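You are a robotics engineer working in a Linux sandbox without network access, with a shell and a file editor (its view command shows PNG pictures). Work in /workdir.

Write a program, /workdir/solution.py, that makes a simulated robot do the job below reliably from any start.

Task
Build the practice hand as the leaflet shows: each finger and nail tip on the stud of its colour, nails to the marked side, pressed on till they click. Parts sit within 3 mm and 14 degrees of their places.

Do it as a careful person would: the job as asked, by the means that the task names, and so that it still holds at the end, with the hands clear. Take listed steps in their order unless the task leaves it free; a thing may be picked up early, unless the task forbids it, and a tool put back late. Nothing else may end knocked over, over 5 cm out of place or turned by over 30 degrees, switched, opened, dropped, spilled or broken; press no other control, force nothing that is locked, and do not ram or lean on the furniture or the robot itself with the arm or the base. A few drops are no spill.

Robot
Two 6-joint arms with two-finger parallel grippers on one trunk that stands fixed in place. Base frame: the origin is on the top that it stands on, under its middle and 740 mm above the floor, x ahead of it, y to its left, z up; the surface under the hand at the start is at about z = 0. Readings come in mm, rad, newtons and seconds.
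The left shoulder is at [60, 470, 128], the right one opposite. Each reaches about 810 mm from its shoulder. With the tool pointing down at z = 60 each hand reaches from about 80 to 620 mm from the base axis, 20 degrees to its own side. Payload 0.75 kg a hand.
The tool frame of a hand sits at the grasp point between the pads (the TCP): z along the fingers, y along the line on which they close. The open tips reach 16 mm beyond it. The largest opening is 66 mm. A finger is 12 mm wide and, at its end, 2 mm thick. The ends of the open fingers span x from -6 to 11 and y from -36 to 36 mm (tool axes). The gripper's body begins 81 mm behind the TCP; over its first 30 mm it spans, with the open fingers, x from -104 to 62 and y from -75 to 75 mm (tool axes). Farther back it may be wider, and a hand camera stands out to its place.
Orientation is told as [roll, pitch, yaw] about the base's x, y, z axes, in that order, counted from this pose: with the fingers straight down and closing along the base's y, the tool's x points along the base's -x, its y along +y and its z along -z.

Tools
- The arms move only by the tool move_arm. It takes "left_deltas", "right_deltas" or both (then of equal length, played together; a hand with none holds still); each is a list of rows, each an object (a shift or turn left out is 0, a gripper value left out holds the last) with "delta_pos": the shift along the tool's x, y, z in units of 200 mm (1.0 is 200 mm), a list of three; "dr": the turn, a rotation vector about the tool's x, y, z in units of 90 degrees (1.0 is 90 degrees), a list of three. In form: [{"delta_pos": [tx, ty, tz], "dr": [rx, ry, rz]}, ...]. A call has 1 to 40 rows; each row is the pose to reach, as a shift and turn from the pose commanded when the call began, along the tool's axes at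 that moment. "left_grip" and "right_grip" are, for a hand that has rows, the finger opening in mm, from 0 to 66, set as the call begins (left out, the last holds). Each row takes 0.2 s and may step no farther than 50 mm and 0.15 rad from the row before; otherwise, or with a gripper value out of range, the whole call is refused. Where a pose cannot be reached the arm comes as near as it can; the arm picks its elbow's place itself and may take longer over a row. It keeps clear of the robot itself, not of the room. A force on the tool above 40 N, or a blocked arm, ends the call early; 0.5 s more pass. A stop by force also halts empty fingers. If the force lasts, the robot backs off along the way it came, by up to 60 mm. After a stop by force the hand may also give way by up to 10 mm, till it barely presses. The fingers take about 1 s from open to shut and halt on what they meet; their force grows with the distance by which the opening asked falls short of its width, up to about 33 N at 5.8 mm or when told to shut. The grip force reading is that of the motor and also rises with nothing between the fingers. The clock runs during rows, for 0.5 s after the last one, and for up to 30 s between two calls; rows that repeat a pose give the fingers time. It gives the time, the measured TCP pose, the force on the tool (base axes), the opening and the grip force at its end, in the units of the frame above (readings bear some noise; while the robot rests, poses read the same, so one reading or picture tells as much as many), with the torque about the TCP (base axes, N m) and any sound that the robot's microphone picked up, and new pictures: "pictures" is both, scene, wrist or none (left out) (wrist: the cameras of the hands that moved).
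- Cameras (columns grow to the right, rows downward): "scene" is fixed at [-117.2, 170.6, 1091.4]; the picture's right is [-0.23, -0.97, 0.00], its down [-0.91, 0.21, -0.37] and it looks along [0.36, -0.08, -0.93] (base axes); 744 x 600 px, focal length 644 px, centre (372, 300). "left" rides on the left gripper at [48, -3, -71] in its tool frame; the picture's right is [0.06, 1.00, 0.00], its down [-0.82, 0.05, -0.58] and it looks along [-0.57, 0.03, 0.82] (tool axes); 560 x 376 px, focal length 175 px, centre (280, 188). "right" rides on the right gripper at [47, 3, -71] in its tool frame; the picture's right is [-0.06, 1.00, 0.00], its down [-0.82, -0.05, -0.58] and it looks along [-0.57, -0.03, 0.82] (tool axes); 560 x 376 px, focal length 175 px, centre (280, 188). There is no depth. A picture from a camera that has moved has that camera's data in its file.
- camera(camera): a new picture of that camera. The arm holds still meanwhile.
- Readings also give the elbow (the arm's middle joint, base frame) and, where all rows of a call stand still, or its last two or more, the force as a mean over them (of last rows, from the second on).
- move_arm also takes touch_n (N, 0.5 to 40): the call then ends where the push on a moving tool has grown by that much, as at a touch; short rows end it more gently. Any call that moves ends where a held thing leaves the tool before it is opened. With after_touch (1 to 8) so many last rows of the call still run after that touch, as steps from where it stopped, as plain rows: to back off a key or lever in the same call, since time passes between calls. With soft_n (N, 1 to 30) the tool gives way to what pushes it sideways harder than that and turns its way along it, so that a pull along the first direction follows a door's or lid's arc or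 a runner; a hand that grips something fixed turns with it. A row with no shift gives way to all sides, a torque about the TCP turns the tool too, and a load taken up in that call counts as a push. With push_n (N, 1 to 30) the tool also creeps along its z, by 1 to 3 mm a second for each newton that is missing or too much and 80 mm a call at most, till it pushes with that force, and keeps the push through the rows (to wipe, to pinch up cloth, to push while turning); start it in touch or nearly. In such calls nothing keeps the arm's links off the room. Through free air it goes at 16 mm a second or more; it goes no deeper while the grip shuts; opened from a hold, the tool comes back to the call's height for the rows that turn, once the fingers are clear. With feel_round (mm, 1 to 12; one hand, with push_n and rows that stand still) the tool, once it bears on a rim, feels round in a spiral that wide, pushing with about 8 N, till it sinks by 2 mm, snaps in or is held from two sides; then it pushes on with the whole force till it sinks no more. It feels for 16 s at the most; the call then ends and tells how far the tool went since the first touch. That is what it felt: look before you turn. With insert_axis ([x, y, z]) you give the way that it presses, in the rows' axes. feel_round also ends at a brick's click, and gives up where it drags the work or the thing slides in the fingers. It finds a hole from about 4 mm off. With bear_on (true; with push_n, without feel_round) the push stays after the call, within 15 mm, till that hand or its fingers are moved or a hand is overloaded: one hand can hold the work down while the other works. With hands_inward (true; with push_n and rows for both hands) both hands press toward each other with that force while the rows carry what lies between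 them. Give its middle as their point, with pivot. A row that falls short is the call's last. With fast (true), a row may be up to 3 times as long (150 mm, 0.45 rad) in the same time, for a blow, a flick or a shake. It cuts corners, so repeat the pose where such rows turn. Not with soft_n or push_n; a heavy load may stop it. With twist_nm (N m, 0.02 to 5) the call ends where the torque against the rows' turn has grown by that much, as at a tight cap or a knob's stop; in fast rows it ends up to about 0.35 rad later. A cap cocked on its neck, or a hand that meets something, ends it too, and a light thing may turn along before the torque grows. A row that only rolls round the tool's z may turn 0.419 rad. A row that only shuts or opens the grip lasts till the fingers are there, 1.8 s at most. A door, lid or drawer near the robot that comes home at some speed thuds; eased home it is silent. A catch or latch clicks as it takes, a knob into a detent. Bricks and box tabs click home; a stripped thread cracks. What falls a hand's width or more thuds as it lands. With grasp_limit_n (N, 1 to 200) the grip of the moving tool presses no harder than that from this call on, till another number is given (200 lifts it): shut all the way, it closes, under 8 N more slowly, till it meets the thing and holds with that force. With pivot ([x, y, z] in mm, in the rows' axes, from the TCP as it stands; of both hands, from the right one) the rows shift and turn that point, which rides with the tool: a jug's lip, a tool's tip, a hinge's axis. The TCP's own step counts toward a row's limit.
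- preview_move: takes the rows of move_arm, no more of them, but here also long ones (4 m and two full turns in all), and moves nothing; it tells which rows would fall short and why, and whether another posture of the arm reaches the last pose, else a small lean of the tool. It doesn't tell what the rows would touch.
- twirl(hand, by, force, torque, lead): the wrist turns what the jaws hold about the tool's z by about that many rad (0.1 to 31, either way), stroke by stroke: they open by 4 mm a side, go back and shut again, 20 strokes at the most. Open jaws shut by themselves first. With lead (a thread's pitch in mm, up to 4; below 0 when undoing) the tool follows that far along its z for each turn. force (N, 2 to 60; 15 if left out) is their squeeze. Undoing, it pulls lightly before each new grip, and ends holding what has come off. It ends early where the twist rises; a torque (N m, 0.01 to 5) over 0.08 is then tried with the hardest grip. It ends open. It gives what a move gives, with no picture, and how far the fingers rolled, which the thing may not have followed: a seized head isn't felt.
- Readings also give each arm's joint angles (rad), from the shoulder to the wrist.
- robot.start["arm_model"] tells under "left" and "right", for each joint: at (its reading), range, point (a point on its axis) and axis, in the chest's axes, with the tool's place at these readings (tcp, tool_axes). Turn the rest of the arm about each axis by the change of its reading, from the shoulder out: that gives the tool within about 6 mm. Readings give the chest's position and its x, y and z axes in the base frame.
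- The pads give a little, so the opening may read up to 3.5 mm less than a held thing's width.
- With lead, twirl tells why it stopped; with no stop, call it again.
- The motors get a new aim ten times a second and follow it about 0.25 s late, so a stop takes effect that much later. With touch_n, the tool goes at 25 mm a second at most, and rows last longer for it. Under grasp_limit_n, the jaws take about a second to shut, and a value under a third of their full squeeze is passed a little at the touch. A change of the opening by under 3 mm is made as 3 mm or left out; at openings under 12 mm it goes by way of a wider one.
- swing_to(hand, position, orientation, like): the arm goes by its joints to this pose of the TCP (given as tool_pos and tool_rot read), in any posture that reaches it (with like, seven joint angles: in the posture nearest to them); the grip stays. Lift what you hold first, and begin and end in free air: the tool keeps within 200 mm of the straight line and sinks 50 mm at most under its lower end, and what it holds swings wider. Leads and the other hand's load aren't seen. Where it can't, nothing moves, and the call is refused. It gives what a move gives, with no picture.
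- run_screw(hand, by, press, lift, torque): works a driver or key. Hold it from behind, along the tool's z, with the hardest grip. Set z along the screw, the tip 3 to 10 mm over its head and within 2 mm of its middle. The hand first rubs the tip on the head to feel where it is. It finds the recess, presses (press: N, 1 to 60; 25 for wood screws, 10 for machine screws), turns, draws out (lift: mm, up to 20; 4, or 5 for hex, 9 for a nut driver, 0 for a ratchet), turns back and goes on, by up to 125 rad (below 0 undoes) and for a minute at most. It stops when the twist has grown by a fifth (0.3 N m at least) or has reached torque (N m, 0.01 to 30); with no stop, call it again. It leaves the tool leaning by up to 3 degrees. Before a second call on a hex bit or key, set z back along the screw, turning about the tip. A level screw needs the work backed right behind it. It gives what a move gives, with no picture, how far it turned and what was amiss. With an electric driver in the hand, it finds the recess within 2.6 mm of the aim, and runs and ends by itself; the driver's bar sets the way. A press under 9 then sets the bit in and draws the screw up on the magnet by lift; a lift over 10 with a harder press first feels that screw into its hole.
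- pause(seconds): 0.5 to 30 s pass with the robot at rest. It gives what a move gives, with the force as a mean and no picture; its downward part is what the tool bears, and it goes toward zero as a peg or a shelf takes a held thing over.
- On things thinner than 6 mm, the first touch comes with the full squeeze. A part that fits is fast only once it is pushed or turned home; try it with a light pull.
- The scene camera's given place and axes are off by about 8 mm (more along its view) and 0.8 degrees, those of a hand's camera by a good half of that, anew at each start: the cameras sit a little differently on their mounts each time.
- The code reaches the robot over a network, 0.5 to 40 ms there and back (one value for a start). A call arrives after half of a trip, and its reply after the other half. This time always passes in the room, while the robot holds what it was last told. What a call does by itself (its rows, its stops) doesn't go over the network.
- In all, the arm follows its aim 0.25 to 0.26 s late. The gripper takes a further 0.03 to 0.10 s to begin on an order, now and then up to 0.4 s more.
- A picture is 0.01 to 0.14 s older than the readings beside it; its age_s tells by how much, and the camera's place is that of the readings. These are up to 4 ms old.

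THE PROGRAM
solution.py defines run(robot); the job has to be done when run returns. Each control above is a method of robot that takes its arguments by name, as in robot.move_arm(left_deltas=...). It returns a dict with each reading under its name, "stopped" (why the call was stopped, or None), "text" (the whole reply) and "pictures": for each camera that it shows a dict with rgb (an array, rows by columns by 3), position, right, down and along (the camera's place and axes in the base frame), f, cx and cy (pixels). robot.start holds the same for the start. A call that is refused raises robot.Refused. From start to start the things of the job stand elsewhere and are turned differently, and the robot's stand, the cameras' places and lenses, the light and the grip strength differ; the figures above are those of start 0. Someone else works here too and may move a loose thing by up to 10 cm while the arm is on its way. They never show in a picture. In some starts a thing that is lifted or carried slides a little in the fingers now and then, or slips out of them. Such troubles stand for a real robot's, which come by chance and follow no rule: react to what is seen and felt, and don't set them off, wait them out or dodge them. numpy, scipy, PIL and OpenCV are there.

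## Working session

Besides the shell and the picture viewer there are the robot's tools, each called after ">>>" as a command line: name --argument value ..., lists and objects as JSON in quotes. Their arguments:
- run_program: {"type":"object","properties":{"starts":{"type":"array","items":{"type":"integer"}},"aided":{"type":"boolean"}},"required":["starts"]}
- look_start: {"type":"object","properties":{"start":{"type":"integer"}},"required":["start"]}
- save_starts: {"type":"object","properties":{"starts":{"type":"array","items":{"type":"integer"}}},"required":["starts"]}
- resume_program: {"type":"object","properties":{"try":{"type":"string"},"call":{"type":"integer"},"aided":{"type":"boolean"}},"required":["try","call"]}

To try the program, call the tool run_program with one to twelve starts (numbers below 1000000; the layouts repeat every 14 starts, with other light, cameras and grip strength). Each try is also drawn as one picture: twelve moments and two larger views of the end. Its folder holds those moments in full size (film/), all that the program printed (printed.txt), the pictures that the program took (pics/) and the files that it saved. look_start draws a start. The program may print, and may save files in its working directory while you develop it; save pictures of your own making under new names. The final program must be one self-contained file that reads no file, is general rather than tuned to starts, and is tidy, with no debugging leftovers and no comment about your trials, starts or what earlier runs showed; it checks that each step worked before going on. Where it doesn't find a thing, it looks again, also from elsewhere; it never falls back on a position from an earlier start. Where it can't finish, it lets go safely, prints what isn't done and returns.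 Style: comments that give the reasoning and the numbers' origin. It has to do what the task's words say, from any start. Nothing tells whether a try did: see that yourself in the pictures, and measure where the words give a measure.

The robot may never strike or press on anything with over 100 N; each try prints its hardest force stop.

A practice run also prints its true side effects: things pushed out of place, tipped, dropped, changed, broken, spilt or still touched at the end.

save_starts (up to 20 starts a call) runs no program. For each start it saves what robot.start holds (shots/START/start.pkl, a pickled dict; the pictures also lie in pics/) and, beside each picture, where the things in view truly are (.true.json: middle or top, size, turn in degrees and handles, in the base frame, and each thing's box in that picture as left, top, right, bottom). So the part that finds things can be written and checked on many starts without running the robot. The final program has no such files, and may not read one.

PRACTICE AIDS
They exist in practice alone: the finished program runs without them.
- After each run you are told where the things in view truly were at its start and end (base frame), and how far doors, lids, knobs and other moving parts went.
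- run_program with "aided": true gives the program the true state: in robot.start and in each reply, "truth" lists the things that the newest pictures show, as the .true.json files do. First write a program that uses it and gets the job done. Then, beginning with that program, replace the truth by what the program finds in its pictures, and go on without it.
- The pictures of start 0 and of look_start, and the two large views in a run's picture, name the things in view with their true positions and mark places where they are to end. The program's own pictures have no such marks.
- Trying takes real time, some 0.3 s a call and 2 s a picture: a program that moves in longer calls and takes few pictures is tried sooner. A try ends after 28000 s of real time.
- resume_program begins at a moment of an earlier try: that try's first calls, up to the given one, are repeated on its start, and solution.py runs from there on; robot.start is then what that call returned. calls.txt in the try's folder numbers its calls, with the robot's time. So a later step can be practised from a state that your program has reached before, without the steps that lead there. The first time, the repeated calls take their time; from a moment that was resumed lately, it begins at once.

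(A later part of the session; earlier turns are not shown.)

```bash
cd /workdir && cat src/g_looking.py src/e_room.py
```

```text
# --------------------------------------------------------------------------------------
# Looking
# --------------------------------------------------------------------------------------

WIDE_OPEN = 66.0
# High views for the left arm, mirrored for the right: x, y, z, yaw, lean, roll (degrees).
# They cover its half of the table and work every joint, as the calibration needs.
SURVEY = [(220, 250, 250, 0, -10, 0), (150, 210, 240, 80, -5, 0), (60, 250, 240, 0, 0, -10),
          (170, 290, 240, -90, -5, 0), (150, 170, 240, -80, -15, 0), (170, 40, 270, -90, 0, 0),
          (190, 260, 240, -135, -35, 0), (240, 240, 250, -170, -5, 10)]
PARKED = (300, 360, 320, 0, 0, 0)


def combinations(*choices):
    """One flat array for each list of choices, running through all their combinations."""
    return [grid.ravel() for grid in np.meshgrid(*choices, indexing="ij")]


def tool_poses(positions, yaws, leans, rolls=0.0):
    """A stack of tool poses. At yaw 0 the camera looks along x; a lean above 0 lowers it."""
    yaws, leans, rolls = np.broadcast_arrays(yaws, leans, rolls)
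    return (about_axis(2, yaws, positions) @ pose(rotation=POINTING_DOWN)
            @ about_axis(1, -leans, 0) @ about_axis(0, rolls, 0))


class Lookout:
    """The two arms as carriers of cameras, and the scene as they see it."""

    def __init__(self, robot):
        self.scene = Scene()
        self.arms = {hand: Arm(robot, hand) for hand in SIDE}
        self.busy, self.lost_track = None, True
        # Each look round is made from somewhat elsewhere than the one before.
        self.shifts = itertools.cycle((0, 25, -20, 45))

    def use(self, hand):
        """An arm to work with. The other one is parked first, out of its reach."""
        if self.busy not in (None, hand):
            self.park()
        self.busy = hand
        return self.arms[hand]

    def park(self):
        if self.busy:
            self.go_near(self.arms[self.busy], PARKED)
            self.busy = None

    def go_near(self, arm, wish):
        """Goes to a pose of the SURVEY kind, or to the nearest one that is clear of the room."""
        side, room = SIDE[arm.hand], Room(self.scene)
        x, y, z, yaw, lean, roll = wish
        dx, dy, dz, more = combinations((-30, 0, 30, 60), (-60, -30, 0), (0, 30), (-12, 0, 12))
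        tools = tool_poses(np.c_[x + dx, (y + dy) * side, z + dz], yaw * side * DEG,
                           (lean + more) * DEG, roll * side * DEG)
        joints = arm.calibration.joints(tools)
        best, _ = cheapest(np.sqrt(dx ** 2 + dy ** 2 + dz ** 2) / 30 + abs(more) / 12 + 0.3 * strain(joints),
                           lambda i: room.arm_crowding(arm.calibration, joints[i], WIDE_OPEN, berth=15))
        if best is None:
            raise Setback(f"the {arm.hand} arm finds no clear place")
        arm.travel(tools[best], room, WIDE_OPEN)

    def look_at(self, arm, target, distance, zenith, azimuths=AROUND, but=None):
        """A picture of a point, from about that distance, that angle from the vertical and
        one of those bearings, as far as the room allows."""
        room, calibration = Room(self.scene), arm.calibration
        toward, steeper, farther, yaw, lean = combinations(
            azimuths[0] + np.arange(0, 360, 20) * DEG, np.array([-14, 0]) * DEG, (1, 1.25, 1.6),
            np.arange(0, 360, 20) * DEG, np.arange(-30, 46, 12.5) * DEG)
        tilt = np.maximum(zenith + steeper, 0)
        sight = np.c_[np.sin(tilt) * np.cos(toward), np.sin(tilt) * np.sin(toward), np.cos(tilt)]
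        tools = tool_poses(np.zeros(3), toward + yaw, lean)
        cameras = tools @ calibration.mount
        tools[:, :3, 3] = target + (distance * farther)[:, None] * sight - cameras[:, :3, 3]
        # The point is to show near the picture's middle, above the fingers or between them.
        local = np.einsum("nij,ni->nj", cameras[:, :3, :3], -sight)
        right, down = (local[:, :2] / np.maximum(local[:, 2:], 0.1)).T
        aside = (right / 0.6) ** 2 + ((down + 0.35) / 0.32) ** 2
        aside[(abs(right) > 0.1) & (down > 0.3 * abs(right) - 0.48)] = np.inf
        joints = calibration.joints(tools)
        costs = (np.where(aside < 2, 0.7 * aside, np.inf) + strain(joints) - 3 * steeper + 4 * (farther - 1)
                 + 3 * abs(wrap(toward[:, None] - azimuths)).min(1) + 0.4 * abs(joints - arm.joints).max(1))
        sight_room = Room(self.scene, but)

        def crowding(i):
            line = target + np.arange(14, 100, 8)[:, None] * sight[i, None]
            return (room.arm_crowding(calibration, joints[i], WIDE_OPEN, berth=8)
                    + 0.3 * np.minimum(sight_room.crowding(line, 0.0), 1))

        best, _ = cheapest(np.nan_to_num(costs, nan=np.inf, posinf=np.inf), crowding)
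        if best is None:
            raise Setback(f"the {arm.hand} arm finds no place to look from")
        arm.travel(tools[best], room, WIDE_OPEN)
        return arm.look(WIDE_OPEN)

    def high_views(self, hand, shift=0.0):
        arm, views = self.use(hand), []
        for wish in SURVEY:
            self.go_near(arm, np.add(wish, [shift, -shift, abs(shift), 0, 0, 0]))
            views.append(arm.look(WIDE_OPEN))
        return views

    def low_views(self, hand):
        """Views from over each edge of a board: into the corner beside it, and slantwise
        at the parts in its holes, whose colours hardly show from straight above."""
        arm, board, views = self.use(hand), self.scene.boards[hand], []
        for outward in (X, Y, -X, -Y):
            edge = place(board, outward * np.r_[BOARD_HALF, 0])
            try:
                views.append(self.look_at(arm, edge, 195, 12 * DEG, [bearing(board[:3, :3] @ outward)]))
            except Setback as setback:
                print(f"One view is left out: {setback}.")
        return views

    def survey(self):
        """Finds everything that is not yet built in; the first time, it calibrates the arms."""
        scene, views, first = self.scene, [], not self.scene.boards
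        calibrations = {hand: arm.calibration for hand, arm in self.arms.items()}
        for shift in itertools.islice(self.shifts, 2):
            views += self.high_views("left", shift) + self.high_views("right", shift)
            if first:
                scene.boards = calibrate(calibrations, views)
            if scene.boards:
                break
        else:
            raise Setback("the parts boards are not to be seen")
        before = dict(scene.boards)
        scene.fit_boards(views, 150)
        for side, board in scene.first_boards.items():  # someone else's move of a board is not the robot's
            if np.linalg.norm((scene.boards[side] - before[side])[:3, 3]) > 25:
                scene.first_boards[side] = scene.boards[side] @ inverse(before[side]) @ board
        scene.leaflet, scene.stand = find_leaflet(views), scene.find_stand(views)
        # Until the parts are found, the room has to take it that they stand anywhere.
        scene.parts_unknown = True
        try:
            views += self.low_views("right") + self.low_views("left")
        finally:
            scene.parts_unknown = False
        if first:
            scene.boards = calibrate(calibrations, views) or scene.boards
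            scene.stand, scene.first_boards = scene.find_stand(views), dict(scene.boards)
        scene.find_parts(views, [part for part in scene.parts if not part.mounted], least=0.0)
        self.lost_track = False
        tell_scene(self)  #dbg

    def inspect(self, part):
        """Two close views of a loose part, from two sides, and what lies round it."""
        if part.pose is None or self.lost_track:
            self.survey()
        if part.pose is None:
            part.ruled_out.clear()
            raise Setback("it is not to be seen")
        scene, middle = self.scene, place(part.pose, part.middle)
        arm, zenith = self.use("left" if middle[1] > 0 else "right"), (50 if part.upright() else 32) * DEG
        views = [self.look_at(arm, middle, 115, zenith, but=part)]
        across = bearing(views[0].eye - middle) + np.array([110, -110, 150, -150]) * DEG
        views.append(self.look_at(arm, middle, 115, zenith, across, part))
        scene.fit_boards(views, 5)
        scene.fit_neighbours(part, views)
        # Close up a part scores 0.5 and more; in a poor light less will have to do.
        scene.find_parts(views, [part], max(0.4 - 0.1 * part.failures, FAINT), middle)
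        tell_part(self, part, 'inspect')  #dbg
        if part.pose is None:
            part.ruled_out.append(middle)
        if part.pose is None or np.linalg.norm(place(part.pose, part.middle) - middle) > 40:
            self.lost_track = True  # its board may have been moved with it
            raise Setback("it is not where it was")
        part.ruled_out.clear()
        if part.upright() and not part.is_nail:
            self.find_nail_side(arm, part, views)

    def find_nail_side(self, arm, part, views):
        """Turns an upright finger's pose to its creases, walking round it till they face the camera."""
        middle, votes = place(part.pose, part.middle), [self.scene.crease_votes(part, view) for view in views]
        for _ in range(4):
            side, share = nail_side(np.sum(votes, 0))
            faced = min(abs(wrap(bearing(view.eye - middle) - side)) for view in views)
            say('creases', round(side / DEG), round(share, 2), round(faced / DEG))  #dbg
            if share > 0.5 and faced < 50 * DEG:
                break
            views.append(self.look_at(arm, middle, 105, 52 * DEG, [side], part))
            votes.append(self.scene.crease_votes(part, views[-1]))
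        side, share = nail_side(np.sum(votes, 0))
        if share < 0.3:
            raise Setback("its creases are not to be seen")
        part.pose = flat_pose(*part.pose[:2, 3], side + np.pi / 2, part.pose[2, 3])
        tell_part(self, part, 'creased')  #dbg


# --------------------------------------------------------------------------------------
# Keeping clear of things
# --------------------------------------------------------------------------------------

PINCH = np.array([3.5, 0.0, 13.0])  # in the tool's frame: mid-pad, 3 mm short of the tips


def box_surface(low, high, pitch=13.0):
    """Points on the faces of a box."""
    axes = [np.linspace(a, b, int(np.ceil((b - a) / pitch)) + 1) for a, b in zip(low, high)]
    points = np.stack(np.meshgrid(*axes), -1).reshape(-1, 3)
    return points[((points == low) | (points == high)).any(1)]


# The gripper's rail, its small camera and its large camera, in the tool's frame.
BODY_POINTS = np.concatenate([box_surface((-20, -75, -95), (20, 75, -71)),
                              box_surface((43, -11, -105), (62, 11, -71)),
                              box_surface((-112, -22, -137), (-60, 22, -95))])
# Balls (x, y, z, radius) that cover the gripper's housing, the forearm and the upper arm.
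HOUSING_BALLS = np.array([(0, 0, z, 42) for z in (-125, -150, -175, -200)], float)
FOREARM_BALLS = np.array([(x, 0, 0, 38) for x in range(60, 300, 40)], float)
UPPER_ARM_BALLS = np.array([(x, y, z, 15) for y in (-27, 27)
                            for x, z in ((0, 150), (0, 200), (0, 250), (0, 305), (60, 305))], float)


def hand_balls():
    """Balls that cover the shut gripper, and the way that each goes as it opens (-1, 0, 1)."""
    points = [np.c_[BODY_POINTS, np.zeros(len(BODY_POINTS))]]
    for z in (16.2, 12, 8, 4, 0, -6, -12, -18, -24, -30, -36, -42, -52, -62):
        low, high, inner, outer = (np.interp(-z, -JAW[:, 0], column) for column in JAW.T[1:])
        ring = box_surface((low, inner, z), (high, outer, z), 8.0)
        ring = ring[np.isin(ring[:, 0], (low, high)) | np.isin(ring[:, 1], (inner, outer))]
        points += [np.c_[ring * [1, side, 1], np.full(len(ring), side)] for side in (1, -1)]
    points, sides = np.split(np.concatenate(points), [3], axis=1)
    # Far from the tips the gripper's place is less sure: by 4 % of the way.
    slack = 0.04 * np.maximum(np.linalg.norm(points - PINCH, axis=1) - 45, 0)
    return np.concatenate([np.c_[points, slack], HOUSING_BALLS]), np.r_[sides[:, 0], [0] * len(HOUSING_BALLS)]


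HAND_BALLS, HAND_SIDES = hand_balls()


def part_balls(part):
    """Balls along a part's axis that cover it."""
    heights = np.linspace(part.radius - 1, part.length - part.radius + 2, 7)
    return np.c_[0 * heights, 0 * heights, heights, np.full(7, part.radius)]


class Solid:
    """A box, or with one half width a round rod along z, and the gap to be kept from it."""

    def __init__(self, frame, half_widths, heights, gap):
        self.frame = frame @ pose(np.mean(heights) * UP)
        self.half, self.gap = np.r_[half_widths, np.ptp(heights) / 2], gap
        self.reach = abs(self.frame[:3, :3]) @ (self.half if len(self.half) == 3 else self.half[[0, 0, 1]])

    def distance(self, points):
        local = abs((points - self.frame[:3, 3]) @ self.frame[:3, :3])
        if len(self.half) == 2:
            local = np.stack([np.hypot(local[..., 0], local[..., 1]), local[..., 2]], -1)
        beyond = local - self.half
        return np.linalg.norm(np.maximum(beyond, 0), axis=-1) + np.minimum(beyond.max(-1), 0)

    def crowding(self, points, radii):
        """For (n, m, 3) balls, n numbers: 0 where the gap is kept, and 1 at a touch."""
        return np.maximum(1 - (self.distance(points) - radii).min(1) / self.gap, 0) ** 2


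# The wall to the robot's right and its sill, which the upper arm nears as it leans back.
WALLS = [Solid(pose(-693 * Y), (2000, 100), (0, 1000), 12),
         Solid(pose((-160, -650, 0)), (200, 100), (260, 320), 8)]
MAST_RADIUS, PLATE_RADIUS = 48.0, 106.0  # of the mast's foot, and of the plate under each arm


def fixed_solids():
    """The table, the walls and the robot's own fixed parts."""
    solids = [Solid(pose(), (2000, 2000), (-100, 0), 1.5), *WALLS,
              Solid(pose(), (MAST_RADIUS,), (0, 105), 15),
              Solid(pose(100 * UP, turn(-16.5 * DEG * Y)), (24,), (0, 500), 15)]
    for shoulder in SHOULDER.values():
        foot = pose(shoulder * [1, 1, 0])
        solids += [Solid(foot, (PLATE_RADIUS,), (0, 25), 6), Solid(foot, (60,), (0, 165), 12)]
    return solids


# The robot itself keeps the hand, as its motors read it, out of this drum (from preview_move).
BASE_DRUMS = {hand: Solid(pose(shoulder * [1, 1, 0]), (108,), (0, 86), 10) for hand, shoulder in SHOULDER.items()}


def part_solids(part, matrix, gap):
    top = part.length - (0 if part.is_nail else STUD_HEIGHT)
    return [Solid(matrix, (part.radius - 0.5,), (0, top), gap),
            Solid(matrix, (3.4,), (0, part.length), gap / 2)][:1 if part.is_nail else 2]


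class Room:
    """All that an arm could run into, as now known, but for the part or the board (told by
    its side) that it is to handle."""

    def __init__(self, scene, but=None):
        self.solids = fixed_solids()
        if scene.stand is None:
            # Before the first look: anything on the table, and the leaflet at its nearest.
            self.solids += [Solid(pose(200 * X), (300, 400), (0, 140), 20),
                            Solid(pose(360 * X, turn(27 * DEG * Y)), (75, 350), (-50, 290), 20)]
            return
        sheet = scene.leaflet @ pose(rotation=turn(np.arctan(LEAFLET_SLOPE) * Y)) @ pose(70 * X)
        self.solids += [Solid(sheet, (75, LEAFLET_HALF + 5), (-60, 300), 15),
                        Solid(scene.stand, (STAND_RADIUS,), (0, STAND_FOOT), 5),
                        Solid(scene.stand @ pose(-14 * X), (62, 22), (0, 69), 5),
                        Solid(scene.stand, (47, 13), (69, 104), 4)]
        self.solids += [Solid(board, BOARD_HALF, (0, BOARD_TOP), 3.5)
                        for side, board in scene.boards.items() if side != but]
        if scene.parts_unknown:
            self.solids.append(Solid(pose(200 * X), (300, 400), (0, 80), 8))
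        for part in scene.parts:
            seat = scene.stand @ part.seat
            if part.mounted:
                self.solids += part_solids(part, seat, 3)
            elif not part.is_nail and part is not but:
                self.solids.append(Solid(seat, (3.4,), (0, STUD_HEIGHT), 4))
            if part.pose is not None and part is not but:
                self.solids += part_solids(part, part.pose, 6)

    def crowding(self, points, radii):
        total, radii = np.zeros(len(points)), np.broadcast_to(radii, points.shape[1])
        low, high = points.min(0) - radii[:, None], points.max(0) + radii[:, None]
        for solid in self.solids:
            middle, reach = solid.frame[:3, 3], solid.reach + solid.gap
            near = ((middle + reach > low) & (middle - reach < high)).all(1)
            if near.any():
                total += solid.crowding(points[:, near], radii[near])
        return total

    def free_space(self, points):
        """The distance from points to the nearest thing other than the table."""
        return np.min([solid.distance(points) for solid in self.solids[1:]], 0)

    def arm_crowding(self, calibration, joints, opening, load=np.zeros((0, 4)), berth=0.0):
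        """The crowding of an arm at (n, 6) joints; load is further balls in the tool's frame."""
        _, fore, _, tool = calibration.frames(joints)
        upper, _, _, as_read = link_frames(calibration.hand, joints)  # the wall was measured so
        hand = HAND_BALLS[:, :3] + np.multiply.outer(opening / 2 * np.ones(len(joints)), HAND_SIDES)[..., None] * Y
        links = np.concatenate([place(fore, FOREARM_BALLS[:, :3]), place(upper, UPPER_ARM_BALLS[:, :3])], 1)
        link_radii = np.r_[FOREARM_BALLS[:, 3], UPPER_ARM_BALLS[:, 3]]
        points = np.concatenate([place(tool, hand), place(tool, load[:, :3]), links], 1)
        radii = np.r_[HAND_BALLS[:, 3] + berth, load[:, 3] + berth, link_radii]
        # The gripper's body against its own forearm and upper arm.
        gaps = np.linalg.norm(place(tool, BODY_POINTS[::3])[:, :, None] - links[:, None], axis=-1) - link_radii
        own = np.maximum(1 - gaps.min((1, 2)) / 15, 0) ** 2
        return self.crowding(points, radii) + own + BASE_DRUMS[calibration.hand].crowding(place(as_read, hand), 0)


# The joints' working ranges: short of their ends, of a stretched elbow and of a straight
# wrist, where the arm might turn its forearm over.
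WORKING_LOW = np.array([-2.9, -1.5, -1.0, -2.3, 0.3, -2.95])
WORKING_HIGH = np.array([2.9, 1.15, 1.45, 2.3, 2.12, 2.95])


def strain(joints):
    """A cost for nearing the working ranges' ends; infinite beyond them."""
    room = np.minimum(joints - WORKING_LOW, WORKING_HIGH - joints)
    cost = (np.maximum(1 - room / 0.3, 0) ** 2).sum(-1)
    return np.where((room > 0).all(-1), cost, np.inf)


def cheapest(costs, crowding):
    """The index with the least sum of cost and weighted crowding (or None), and that sum.

    Crowding is slow to reckon, so it is asked for in batches, from the lowest cost up.
    """
    order = np.argsort(costs)[:np.isfinite(costs).sum()]
    best, least = None, np.inf
    for start in range(0, len(order), 40):
        batch = order[start:start + 40]
        if costs[batch[0]] >= least:
            break
        crowded = crowding(batch)
        totals = np.where(crowded < 1, costs[batch] + 8 * crowded, np.inf)
        if totals.min() < least:
            best, least = batch[totals.argmin()], totals.min()
    return best, least
```

```bash
cd /workdir && cat src/f_arm.py; sed -n 1,229p src/h_planning.py
```

```text
# --------------------------------------------------------------------------------------
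# Moving an arm
# --------------------------------------------------------------------------------------

class Setback(Exception):
    """A step did not work; the text says what was seen or felt."""


def rows_between(start, end, length, angle):
    """How many rows of at most that length and angle lead from one pose to another."""
    step = inverse(start) @ end
    return int(max(np.linalg.norm(step[:3, 3]) / length, np.linalg.norm(turn_vector(step)) / angle)) + 1


def withdrawn(tools, distance):
    """The tools drawn back by the steepest way that keeps a part midway between the jaws."""
    closing = tools[..., :3, 1]
    up = UP - closing * closing[..., 2:]
    return shifted(tools, distance * up / np.linalg.norm(up, axis=-1, keepdims=True))


class Arm:
    """One arm. It steers by its joints, since that is where its sag and friction arise."""

    STIFFNESS = np.array([43, 265, 227, 78, 37, 10.4])  # N m / rad, as the force readings bear out

    def __init__(self, robot, hand):
        self.robot, self.hand, self.reply = robot, hand, robot.start
        mount = inverse(read_tool(robot.start, hand)) @ read_camera(robot.start["pictures"][hand])
        self.calibration = Calibration(hand, mount)
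        # Rows count from the commanded pose, which is never reported; it is kept track of
        # here, and is only a guess at first and after a stop.
        self.aim, self.aim_known = read_tool(robot.start, hand), False
        self.target, self.way, self.bias = self.joints, np.zeros(6), np.zeros(6)
        self.clicked, self.misaim = False, np.zeros(3)  # how far off the studs were from where they were seen
        self.chance = np.random.default_rng(0)
        self.held, self.load = None, np.zeros((0, 4))  # a held part's pose and balls, in the tool's frame

    @property
    def joints(self):
        return solve_joints(self.hand, read_tool(self.reply, self.hand))

    @property
    def tool(self):
        return self.calibration.tool(self.joints)

    @property
    def opening(self):
        return self.reply[self.hand + "_grip_width"]

    @property
    def holding(self):
        return self.held is not None and self.opening > 3  # even a stud is 6 mm thick

    def height_over(self, seat):
        return (self.tool @ self.held - seat)[2, 3]

    def yaw_over(self, seat):
        return bearing((inverse(seat) @ self.tool @ self.held)[:3, 0])

    def lead(self, joints, way=0):
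        """By how much the aim must lead the joints to bear the arm's weight, and to overcome
        the friction of those that are to turn one way (1) or the other (-1). The numbers were
        fitted to where the arm comes to rest; the shoulder's grow with the wrist's distance."""
        out = np.linalg.norm((link_frames(self.hand, joints)[2][:3, 3] - SHOULDER[self.hand])[:2])
        weight, friction = np.array([[0, 4 - 0.054 * out, -8, 0, 0, 0], [5, 0.031 * out - 2, 8, 2.7, 1.8, 6]])
        return (weight + friction * way) * 1e-3

    def slopes(self, joints, point):
        """How a point of the tool shifts (mm) and the tool turns, per rad of each joint."""
        tool, nudged = link_frames(self.hand, joints)[3], link_frames(self.hand, joints + 1e-4 * np.eye(6))[3]
        spins = Rotation.from_matrix(nudged[:, :3, :3] @ tool[:3, :3].T).as_rotvec()
        return np.c_[place(nudged, point) - place(tool, point), spins].T / 1e-4

    def note(self, reply):
        self.reply = reply
        self.clicked |= any(sound in str(reply.get("heard")) for sound in ("snap", "click"))

    def send(self, aims, grip=None, **options):
        """One call of move_arm through these commanded poses."""
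        steps = []
        for start, end in zip([self.aim, *aims], aims):
            count = rows_between(start, end, 45, 0.14)
            steps += [inverse(self.aim) @ blend(start, end, (i + 1) / count) for i in range(count)]
        options[self.hand + "_deltas"] = [
            {"delta_pos": (step[:3, 3] / 200).tolist(), "dr": (turn_vector(step) / (np.pi / 2)).tolist()}
            for step in steps]
        if grip is not None:
            options[self.hand + "_grip"] = float(np.clip(grip, 0, 66))
        try:
            self.note(self.robot.move_arm(**options))
        except self.robot.Refused as refusal:
            raise Setback(f"the {self.hand} arm refused: {refusal}") from refusal
        self.aim = aims[-1]
        stopped = self.reply["stopped"] or ("fell short" if "out of reach" in self.reply["text"] else None)
        note_call(self, options)  #dbg
        if stopped:
            self.aim, self.aim_known = read_tool(self.reply, self.hand), False
            if "left the tool" in stopped:
                self.forget_load()
            raise Setback(f"the {self.hand} arm {stopped}")

    def take_aim(self):
        """Makes the commanded pose known again, by a swing to where the hand is."""
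        if not self.aim_known:
            aim = link_frames(self.hand, self.joints + self.lead(self.joints))[3]
            angles = Rotation.from_matrix(aim[:3, :3] @ POINTING_DOWN).as_euler("xyz")
            try:
                self.note(self.robot.swing_to(hand=self.hand, position=aim[:3, 3].tolist(),
                                              orientation=angles.tolist(),
                                              like=list(self.reply[self.hand + "_joint angles"])))
                self.aim, self.aim_known = aim, True
                note_call(self, {self.hand + '_deltas': []})  #dbg
            except self.robot.Refused as refusal:
                print(f"The {self.hand} arm goes on from its measured pose: {refusal}")

    def follow(self, path, **options):
        """Takes the joints through a path, one row a point, with sag and friction made up for.
        A joint that is to stay gets no lead, so that its friction holds it against the jitter."""
        aims, before, self.way = [], self.joints, np.zeros(6)
        for self.target in path:
            moving = abs(self.target - before) > 0.0012
            self.way = np.where(moving, np.sign(self.target - before), self.way)
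            before = np.where(moving, self.target, before)
            self.bias *= 0.8  # the motors jitter by 4 mrad, of which this share outlasts a row
            aims.append(link_frames(self.hand, self.target + self.lead(self.target, self.way) + self.bias)[3])
        # Rows are told from the call's first pose, so one call must turn less than half round.
        for start in range(0, len(aims), 20):
            self.send(aims[start:start + 20], **options)

    def line(self, goal, step=15.0, **options):
        """Moves the tool straight to a pose, by rows of at most that length."""
        start = self.tool
        count = rows_between(start, goal, step, 0.08)
        path = self.calibration.joints(np.array([blend(start, goal, (i + 1) / count) for i in range(count)]))
        if not np.isfinite(path).all() or abs(np.diff([self.joints, *path], axis=0)).max() > 0.6:
            raise Setback(f"the {self.hand} arm cannot reach")
        self.follow(path, **options)

    def back_off(self, distance):
        """Draws the jaws back and up by that much, or as far as the walls leave room for."""
        for share in (1, 0.6, 0.3):
            tool = withdrawn(self.tool, share * distance)
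            upper = place(link_frames(self.hand, self.calibration.joints(tool))[0], UPPER_ARM_BALLS[:, :3])
            if all((wall.distance(upper) > UPPER_ARM_BALLS[:, 3]).all() for wall in WALLS):
                return self.line(tool)

    def settle(self, goal, point=PINCH, tolerance=0.9):
        """Corrects what friction and jitter have left, till a point of the tool is that near its place."""
        wanted = self.calibration.joints(goal)
        for _ in range(5):
            miss, error = place(goal, point) - place(self.tool, point), wanted - self.joints
            if np.linalg.norm(miss * [1, 1, 0.7]) < tolerance and abs(error).max() < 0.025:
                break
            # The bias is bounded, lest the hand lean ever harder on something in its way.
            self.bias = np.clip(self.bias + abs(self.way) * (self.target - self.joints), -0.012, 0.012)
            # The arm's three large joints move in jerks; what little they miss, the wrist makes up.
            slopes = self.slopes(self.joints, point) * [[1], [1], [1], [60], [60], [60]]
            free = abs(error) * np.linalg.norm(slopes[:3], axis=0) > 1.3 * tolerance
            free[3:], step = True, np.zeros(6)
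            step[free] = np.linalg.lstsq(slopes[:, free], slopes @ error, rcond=0.02)[0]
            self.follow([self.joints + step])

    def bear_down(self, force, stir=0.0, twist=0.0):
        """Pushes straight down at the held part's foot, from where the hand is. Each joint is
        led by its share of the load; a plain step down would push sideways too, and tip the
        stand. Meanwhile the wrist can stir the foot round by so many mm, and twist about it."""
        joints = self.joints
        slopes = self.slopes(joints, self.held[:3, 3])
        way = -np.sign(force * slopes[2]) * (abs(slopes[2]) > 100)
        end = joints + self.lead(joints, way) - force * 1e-3 * slopes[2] / self.STIFFNESS
        rising = np.minimum(np.arange(1, 8 if stir else 6) / 4, 1)
        path = end + np.outer(1 - rising, solve_joints(self.hand, self.aim) - end)
        angles = np.arange(len(path)) * np.pi / 3
        radii = stir * (angles < angles[-1])
        wanted = [radii * np.cos(angles), radii * np.sin(angles), twist * rising]
        path[:, 3:] += np.linalg.lstsq(slopes[[0, 1, 5], 3:], wanted, rcond=1e-4)[0].T
        path[:, 5] = path[:, 5].clip(-3.08, 3.08)  # the roll ends at half a turn
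        self.send(link_frames(self.hand, path)[3])

    def grip(self, opening, squeeze=200):
        self.send([self.aim], grip=opening, grasp_limit_n=squeeze)

    def hold(self, part, held):
        balls = part_balls(part)
        self.held, self.load = held, np.c_[place(held, balls[:, :3]), balls[:, 3]]

    def forget_load(self):
        self.held, self.load = None, self.load[:0]

    def release(self, opening):
        self.forget_load()
        self.grip(opening)

    def look(self, opening=None):
        self.send([self.aim], opening, pictures="wrist")
        return View(self.calibration, self.reply)

    def between(self, start, end):
        """Joints from one posture to the next, in steps that a row allows (50 mm, 0.15 rad)."""
        shares = np.linspace(0, 1, 21)[:, None]
        tools = link_frames(self.hand, start + shares * (end - start))[3]
        shift = np.linalg.norm(np.diff(tools[:, :3, 3], axis=0), axis=1).max()
        spin = (Rotation.from_matrix(tools[1:, :3, :3]) * Rotation.from_matrix(tools[:-1, :3, :3]).inv())
        count = int(20 * max(shift / 30, spin.magnitude().max() / 0.11)) + 1
        return start + np.linspace(0, 1, count + 1)[1:, None] * (end - start)

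    def travel(self, goal, room, grip=None):
        """Goes to a tool pose by the joints, first rising and last sinking as far as is needed."""
        self.take_aim()
        if grip is not None and grip < self.opening - 3:
            self.grip(grip)  # the robot judges a call's rows by the opening that it begins with
        ends = [self.joints, self.calibration.joints(goal)]

        def crowding(path, berth):
            # The jaws open within the first second, which is five rows.
            openings = np.interp(range(len(path)), (0, 5), (self.opening, self.opening if grip is None else grip))
            return room.arm_crowding(self.calibration, path, openings, self.load, berth)

        def raised(joints, height):
            """Higher up, or drawn in as well where the arm is too short for that."""
            tool = self.calibration.tool(joints)
            inward = unit((SHOULDER[self.hand] - tool[:3, 3]) * [1, 1, 0])
            trials = self.calibration.joints(np.array([shifted(tool, height * (UP + share * inward))
                                                       for share in (0, 0.3, 0.6, -0.3, -0.6)]))
            return trials[np.isfinite(strain(trials)) & (abs(trials - joints).max(1) < 1.2)][:1]

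        def best_path(routes):
            # Each corner is repeated, because the arm follows late and would cut it.
            paths = [np.concatenate([[*self.between(a, b), b] for a, b in zip([ends[0]] + route, route)])
                     for route in routes]
            best, least = None, np.inf
            for path in sorted(paths, key=len):
                if len(path) < least and (cost := len(path) + 15 * crowding(path, 12).sum()) < least:
                    crowded = crowding(np.array([ends[0], *path]), 0)
                    if crowded.max() <= max(1.0, crowded[0] + 0.2):
                        best, least = path, cost
            return best

        firsts, lasts = ([[]] + [list(raised(joints, height)) for height in (50, 110, 170)] for joints in ends)
        # Some routes pass a posture well clear of the wall and the arm's own base.
        middle = np.r_[np.mean(ends, 0)[0], -0.1, -0.1, 0, 1.6, np.mean(ends, 0)[5]]
        best = best_path([first + last + ends[1:] for first in firsts for last in lasts]
                         + [first + [middle] + last + ends[1:] for first, last in zip(firsts, lasts)])
        if best is None:
            detours = self.chance.normal((middle + np.mean(ends, 0)) / 2, 0.4, (150, 6))
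            best = best_path([firsts[i % 3] + [detour] + lasts[i // 3 % 3] + ends[1:]
                              for i, detour in enumerate(detours[np.isfinite(strain(detours))])])
            say('detour', best is not None)  #dbg
        if best is None:
            raise Setback(f"the {self.hand} arm finds no clear way")
        self.follow(best, grip=grip)


# --------------------------------------------------------------------------------------
# Choosing how to take a part and where to put it
# --------------------------------------------------------------------------------------

# The grasp is the tool's pose in the part's frame; the opening is that on the way in.
Plan = collections.namedtuple("Plan", "arm grasp opening cost")
# A board is slid by the shut fingertips, from one tool pose to another; it ends at the last pose.
Slide = collections.namedtuple("Slide", "arm side start end board")
RELEASE_GAP = 16.0  # how far the jaws open beyond a part; a nail's shell can cling to one for 5 mm
# Angles between the tool and a lying part's axis (above 0: the camera ends up below).
# With the first kind, the gripper clears the table both before and after the part is raised.
RAISING_LEANS = (45, 52, 60, -38, -45)
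LIFTING_LEANS = (75, 90, 105, 120, -60, -75, -90, -105, -120)


def grasp_poses(heights, yaws, leans, reaches=None):
    """Tool poses in a part's frame. The pinch lies on the part's axis at that height, or
    is set back so that the tips' foremost corner just reaches so far past the axis."""
    tools = tool_poses(np.zeros(3), yaws, leans)
    tools[:, :3, 3] = np.outer(heights, UP) - tools[:, :3, :3] @ PINCH
    if reaches is not None:
        corner = TIP_CORNERS[0] - PINCH
        beyond = corner[2] * abs(np.sin(leans)) + corner[0] * abs(np.cos(leans)) - reaches
        tools[:, :3, 3] -= (np.sign(leans) * beyond)[:, None] * np.c_[np.cos(yaws), np.sin(yaws), 0 * yaws]
    return tools


def side_grasps(part, heights, rolls, leans, reaches):
    """Grasps from above on a lying part; a roll turns them about its axis."""
    upward = bearing(part.pose[2, :3])
    return grasp_poses(heights, upward + rolls + np.pi * (leans > 0), leans, reaches)


def endwise(grasp):
    """Whether a grasp closes along the part's axis."""
    return abs(grasp[2, 1]) > 0.7


def headroom(part, upright):
    """How far the jaws have to rise from a grasp to be well clear of the part."""
    return part.length if upright else 2 * part.radius + 12


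def best_choice(costs, stations):
    """The best index (or None) and its cost. Each station is (arm, room, tool poses, openings): for a
    choice to do, its pose has to be in reach and clear at every station."""
    joints = [arm.calibration.joints(tools) for arm, _, tools, _ in stations]

    def crowding(batch):
        worst = np.zeros(len(batch))
        for q, (arm, room, _, openings) in zip(joints, stations):
            i = batch[(left := worst < 1)]
            if len(i):
                worst[left] = np.maximum(worst[left], room.arm_crowding(
                    arm.calibration, q[i], np.broadcast_to(openings, len(q))[i]))
        return worst

    return cheapest(costs + np.max([strain(q) for q in joints], 0), crowding)


class Planner:
    """The choices for one part in the scene as it now stands."""

    def __init__(self, scene, part, arms=()):
        # After failures the costs are shaken up, so that the same thing is not tried again.
        self.failures, self.chance = part.failures, np.random.default_rng(part.failures)
        self.scene, self.part, self.room = scene, part, Room(scene, part)
        self.arms = sorted(arms, key=lambda arm: -SIDE[arm.hand] * part.pose[1, 3])  # the nearer one first

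    def visit(self, arm, tools, openings, upright):
        """The stations of going down to tool poses and up again."""
        rise = headroom(self.part, upright)
        return [(arm, self.room, withdrawn(tools, share * rise), openings) for share in (0, 0.5, 1)]

    def choose(self, grasps, costs, openings, here=True, seat=False):
        """The best of the grasps for where the part is, for its seat, or for both."""
        part = self.part
        costs = costs + self.chance.uniform(0, self.failures, len(costs))
        for arm in self.arms:
            stations = self.visit(arm, part.pose @ grasps, openings, part.upright()) if here else []
            if seat:
                home = self.scene.stand @ part.seat @ grasps
                stations += [(arm, self.room, home, 2 * part.radius - 1),
                             *self.visit(arm, home, 2 * part.radius + RELEASE_GAP, True)]
            best, cost = best_choice(costs, stations)
            if best is not None:
                return Plan(arm, grasps[best], openings[best], cost)
        return None

    def for_seat(self, here=True):
        """A grasp of an upright part that also serves to press it on.

        It is low, since a part that is pinched high up keels over under the push, and it
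        closes about across the row of studs, where the neighbours leave room. A slight
        lean gives the camera a better view of the part.
        """
        low = 11.0 if self.part.is_nail else 13.0
        height, half, skew, lean, gap = combinations(
            (0, 1.5, 3), (0, np.pi), np.array([0, -12, 12, -24, 24]) * DEG, np.arange(-30, 31, 6) * DEG, (14, 9))
        costs = height / 3 + abs(skew) / (20 * DEG) + ((lean - 5 * DEG) / (15 * DEG)) ** 2 + 14 / gap
        return self.choose(grasp_poses(low + height, half + skew, lean), costs, 2 * self.part.radius + gap, here, True)

    def for_carrying(self):
        """Any grasp of an upright part."""
        height, yaw, lean, gap = combinations(
            (13, 16), np.arange(0, 360, 15) * DEG, np.arange(-40, 41, 10) * DEG, (14, 9))
        return self.choose(grasp_poses(height, yaw, lean), (lean / (25 * DEG)) ** 2 + 14 / gap,
                           2 * self.part.radius + gap)

    def for_lying(self, leans):
        """A grasp of a lying part, with one of these angles between the tool and its axis."""
        part = self.part
        # A nail tip is only round below its dome; a finger is held near its middle.
        body = part.length - STUD_HEIGHT
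        middle, step = (12.0, 1.5) if part.is_nail else (0.55 * body, 0.14 * body)
        aside, roll, lean, reach, gap = combinations(
            (0, -1, 1, -2, 2), np.arange(-36, 37, 12) * DEG, np.array(leans) * DEG, (5.5, 4.5, 3.5, 2.5), (14, 9, 6))
        costs = 0.35 * aside ** 2 + (roll / (22 * DEG)) ** 2 + (5.5 - reach) / 1.2 + 14 / gap
        grasps = side_grasps(part, middle + step * aside, roll, lean, reach)
        return self.choose(grasps, costs, 2 * part.radius + gap)

    def for_ends(self):
        """A grasp of a lying part by its two ends, for where its sides leave no room."""
        part = self.part
        lean, flip, aside, deeper = combinations(
            np.arange(-40, 41, 8) * DEG, (1, -1), (0, -2, 2, -4, 4), (2, 1, 0, -1))
        grasps = about_axis(2, bearing(part.pose[2, :3]) + lean, part.middle) @ about_axis(0, flip * np.pi / 2, 0)
        grasps = (grasps @ pose(rotation=turn(-np.pi / 2 * Y))
                  @ about_axis(2, 0 * lean, np.c_[aside, 0 * aside, deeper] - PINCH))
        opening = min(part.length + 14, WIDE_OPEN)
        costs = abs(lean) / (25 * DEG) + (aside / 2.5) ** 2 + (2 - deeper) / 2 + 14 / (opening - part.length)
        return self.choose(grasps, costs, np.full(len(costs), opening))

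    def for_moving(self):
        """The best grasp to move the part by, or None; and whether it lets it be set upright."""
        if self.part.upright():
            return self.for_carrying(), True
        plans = [self.for_lying(RAISING_LEANS)]
        if plans[0] is None or plans[0].cost > 5:
            # To lay it elsewhere first takes one more round, which is worth it in a tight spot.
            plans += [plan._replace(cost=plan.cost + 3)
                      for plan in (self.for_lying(LIFTING_LEANS), self.for_ends()) if plan]
        best = min(filter(None, plans), key=lambda plan: plan.cost, default=None)
        return best, best is plans[0]

    def for_board(self, gain=17.0):
        """How to slide the board beside the part that far from it, or None. The fingertips
        pull it by an empty hole or push on its edge."""
        scene, middle = self.scene, place(self.part.pose, self.part.middle)
        side = "left" if middle[1] > 0 else "right"
        board, room = scene.boards[side], Room(scene, side)
        local = place(inverse(board), middle)[:2]
        beyond = abs(local) - BOARD_HALF
        if not 0 < beyond.max() < 70:
            return None
        inward = -np.sign(local) * (beyond == beyond.max())
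        pushes = [(np.r_[hole, HOLE_FLOOR + 0.5], turn(swing * DEG * UP)[:2, :2] @ inward)
                  for hole in BOARD_HOLES for swing in (0, 25, -25)]
        pushes += [(np.r_[BOARD_HALF * (share * inward[::-1] - inward) - 16 * inward, 8.0], inward)
                   for share in np.linspace(-0.9, 0.9, 10)]
        slides, costs = [], []
        for tip, way in pushes:
            # Friction spread evenly under the board makes it shift with the force, and turn
            # with the force's moment over the square of its radius of gyration.
            lever, squared = np.array([-tip[1], tip[0]]), BOARD_HALF @ BOARD_HALF / 3
            shift = np.linalg.solve(np.eye(2) + np.outer(lever, lever) / squared, way)
            spin = lever @ shift / squared
            length = gain / max(inward @ (shift + spin * np.array([-local[1], local[0]])), 0.1)
            moved = board @ flat_pose(*length * shift, length * spin)
            # The fingertips go some 6 mm before they bear on the wood.
            slides.append([place(board, tip), place(board, tip + np.r_[(length + 6) * way, 0]), moved])
            costs.append(length / 10 + self.disturbance(side, moved) + 0.5 * (tip[2] < HOLE_FLOOR)
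                         + self.chance.uniform(0, self.failures))
        k, yaw, lean = combinations(range(len(slides)), np.arange(0, 360, 30) * DEG, np.array([0, -18, 18]) * DEG)
        tools = tool_poses(np.zeros(3), yaw, lean)
        tip = place(tools, TIP_CORNERS.mean(0))
        starts, ends = (shifted(tools, np.array([slide[i] for slide in slides])[k] - tip) for i in (0, 1))
        arm = next(arm for arm in self.arms if arm.hand == side)
        best, _ = best_choice(np.array(costs)[k] + abs(lean) / (18 * DEG), [
            (arm, room, shifted(at, height * UP), 0.0) for at in (starts, ends) for height in (0, 30)])
        return None if best is None else Slide(arm, side, starts[best], ends[best], slides[k[best]][2])

    def disturbance(self, side, board):
        """A cost for a board's new pose. It has to stay well within the 50 mm and 30 degrees
        that the task allows, and must not shove a part into a corner."""
        scene, away = self.scene, inverse(self.scene.first_boards[side]) @ board
        shift, spin = np.linalg.norm(away[:3, 3]), abs(bearing(away[:3, 0]))
        outline, cost = Solid(board, BOARD_HALF, (-99, 99), 1), shift / 15 + spin / (5 * DEG)
        fixed = ((np.zeros(3), MAST_RADIUS), (SHOULDER[side] * [1, 1, 0], PLATE_RADIUS),
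                 (scene.stand[:3, 3], STAND_RADIUS))
        if shift > 38 or spin > 15 * DEG or min(outline.distance(at) - radius for at, radius in fixed) < 5:
            return np.inf
        for part in scene.loose():
            middle = place(part.pose, part.middle)
            if middle[2] < BOARD_TOP and outline.distance(middle) < part.radius and part is not self.part:
                cost += 2 + 6 * (np.linalg.norm((middle - SHOULDER[side])[:2]) < 175)
        return cost

    def resting_place(self, arm, upright, after):
        """A free place to stand or lay the held part, where the next plan can take it up."""
        part, scene, grasp = self.part, self.scene, inverse(arm.held)
        x, y = combinations(np.arange(16, 380, 18), np.arange(-380, 381, 18))
        spots = np.c_[x, y, 0 * x].astype(float)
        spots[:, 2] = scene.surface(spots)
        extent, edge = part.radius if upright else part.length / 2, scene.beyond_boards(spots)
        holes = np.linalg.norm((spots[:, None] - scene.holes())[..., :2], axis=-1).min(1)
        # The arm is most at ease, from all sides, about 380 mm from its shoulder.
        costs = (((np.linalg.norm((spots - SHOULDER[arm.hand])[:, :2], axis=1) - 380) / 70) ** 2
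                 + np.linalg.norm(spots - arm.tool[:3, 3], axis=1) / 200 + (edge > 0))
        for other in scene.loose():
            costs += np.maximum(90 - np.linalg.norm(spots - place(other.pose, other.middle), axis=1), 0) / 15
        good = np.flatnonzero(((edge < -extent - 8) | (edge > extent + 30)) & (holes > HOLE_RADIUS + part.radius + 5)
                              & (self.room.free_space(spots + 60 * UP) > 35))
        k, yaw = combinations(good[np.argsort(costs[good])[:70]], np.arange(0, 360, 15) * DEG)
        # A part is laid down with the gripper straight above it, and the fingertips just clear of the ground.
        attitude = pose() if upright else pose((-part.length / 2, 0, part.radius - 0.7), turn(np.pi / 2 * Y)
                                               @ turn(-bearing(grasp[:3, 2]) * UP))
        lift = max(1.2 - place(attitude @ grasp, TIP_CORNERS)[:, 2].min(), 0)
        places = about_axis(2, yaw, spots[k] + lift * UP) @ attitude
        stations = self.visit(arm, places @ grasp, min(arm.opening + RELEASE_GAP, WIDE_OPEN), upright)
        if after:
            stations += self.visit(after.arm, places @ after.grasp, after.opening, upright)
        elif not upright:
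            raising = grasp_poses(*np.array([[part.length / 2], [bearing(grasp[:3, 2])], [60 * DEG], [3.0]]))
            stations += self.visit(arm, places @ raising, 2 * part.radius + 14, False)
        best, _ = best_choice(costs[k], stations)
        return None if best is None else places[best]
```

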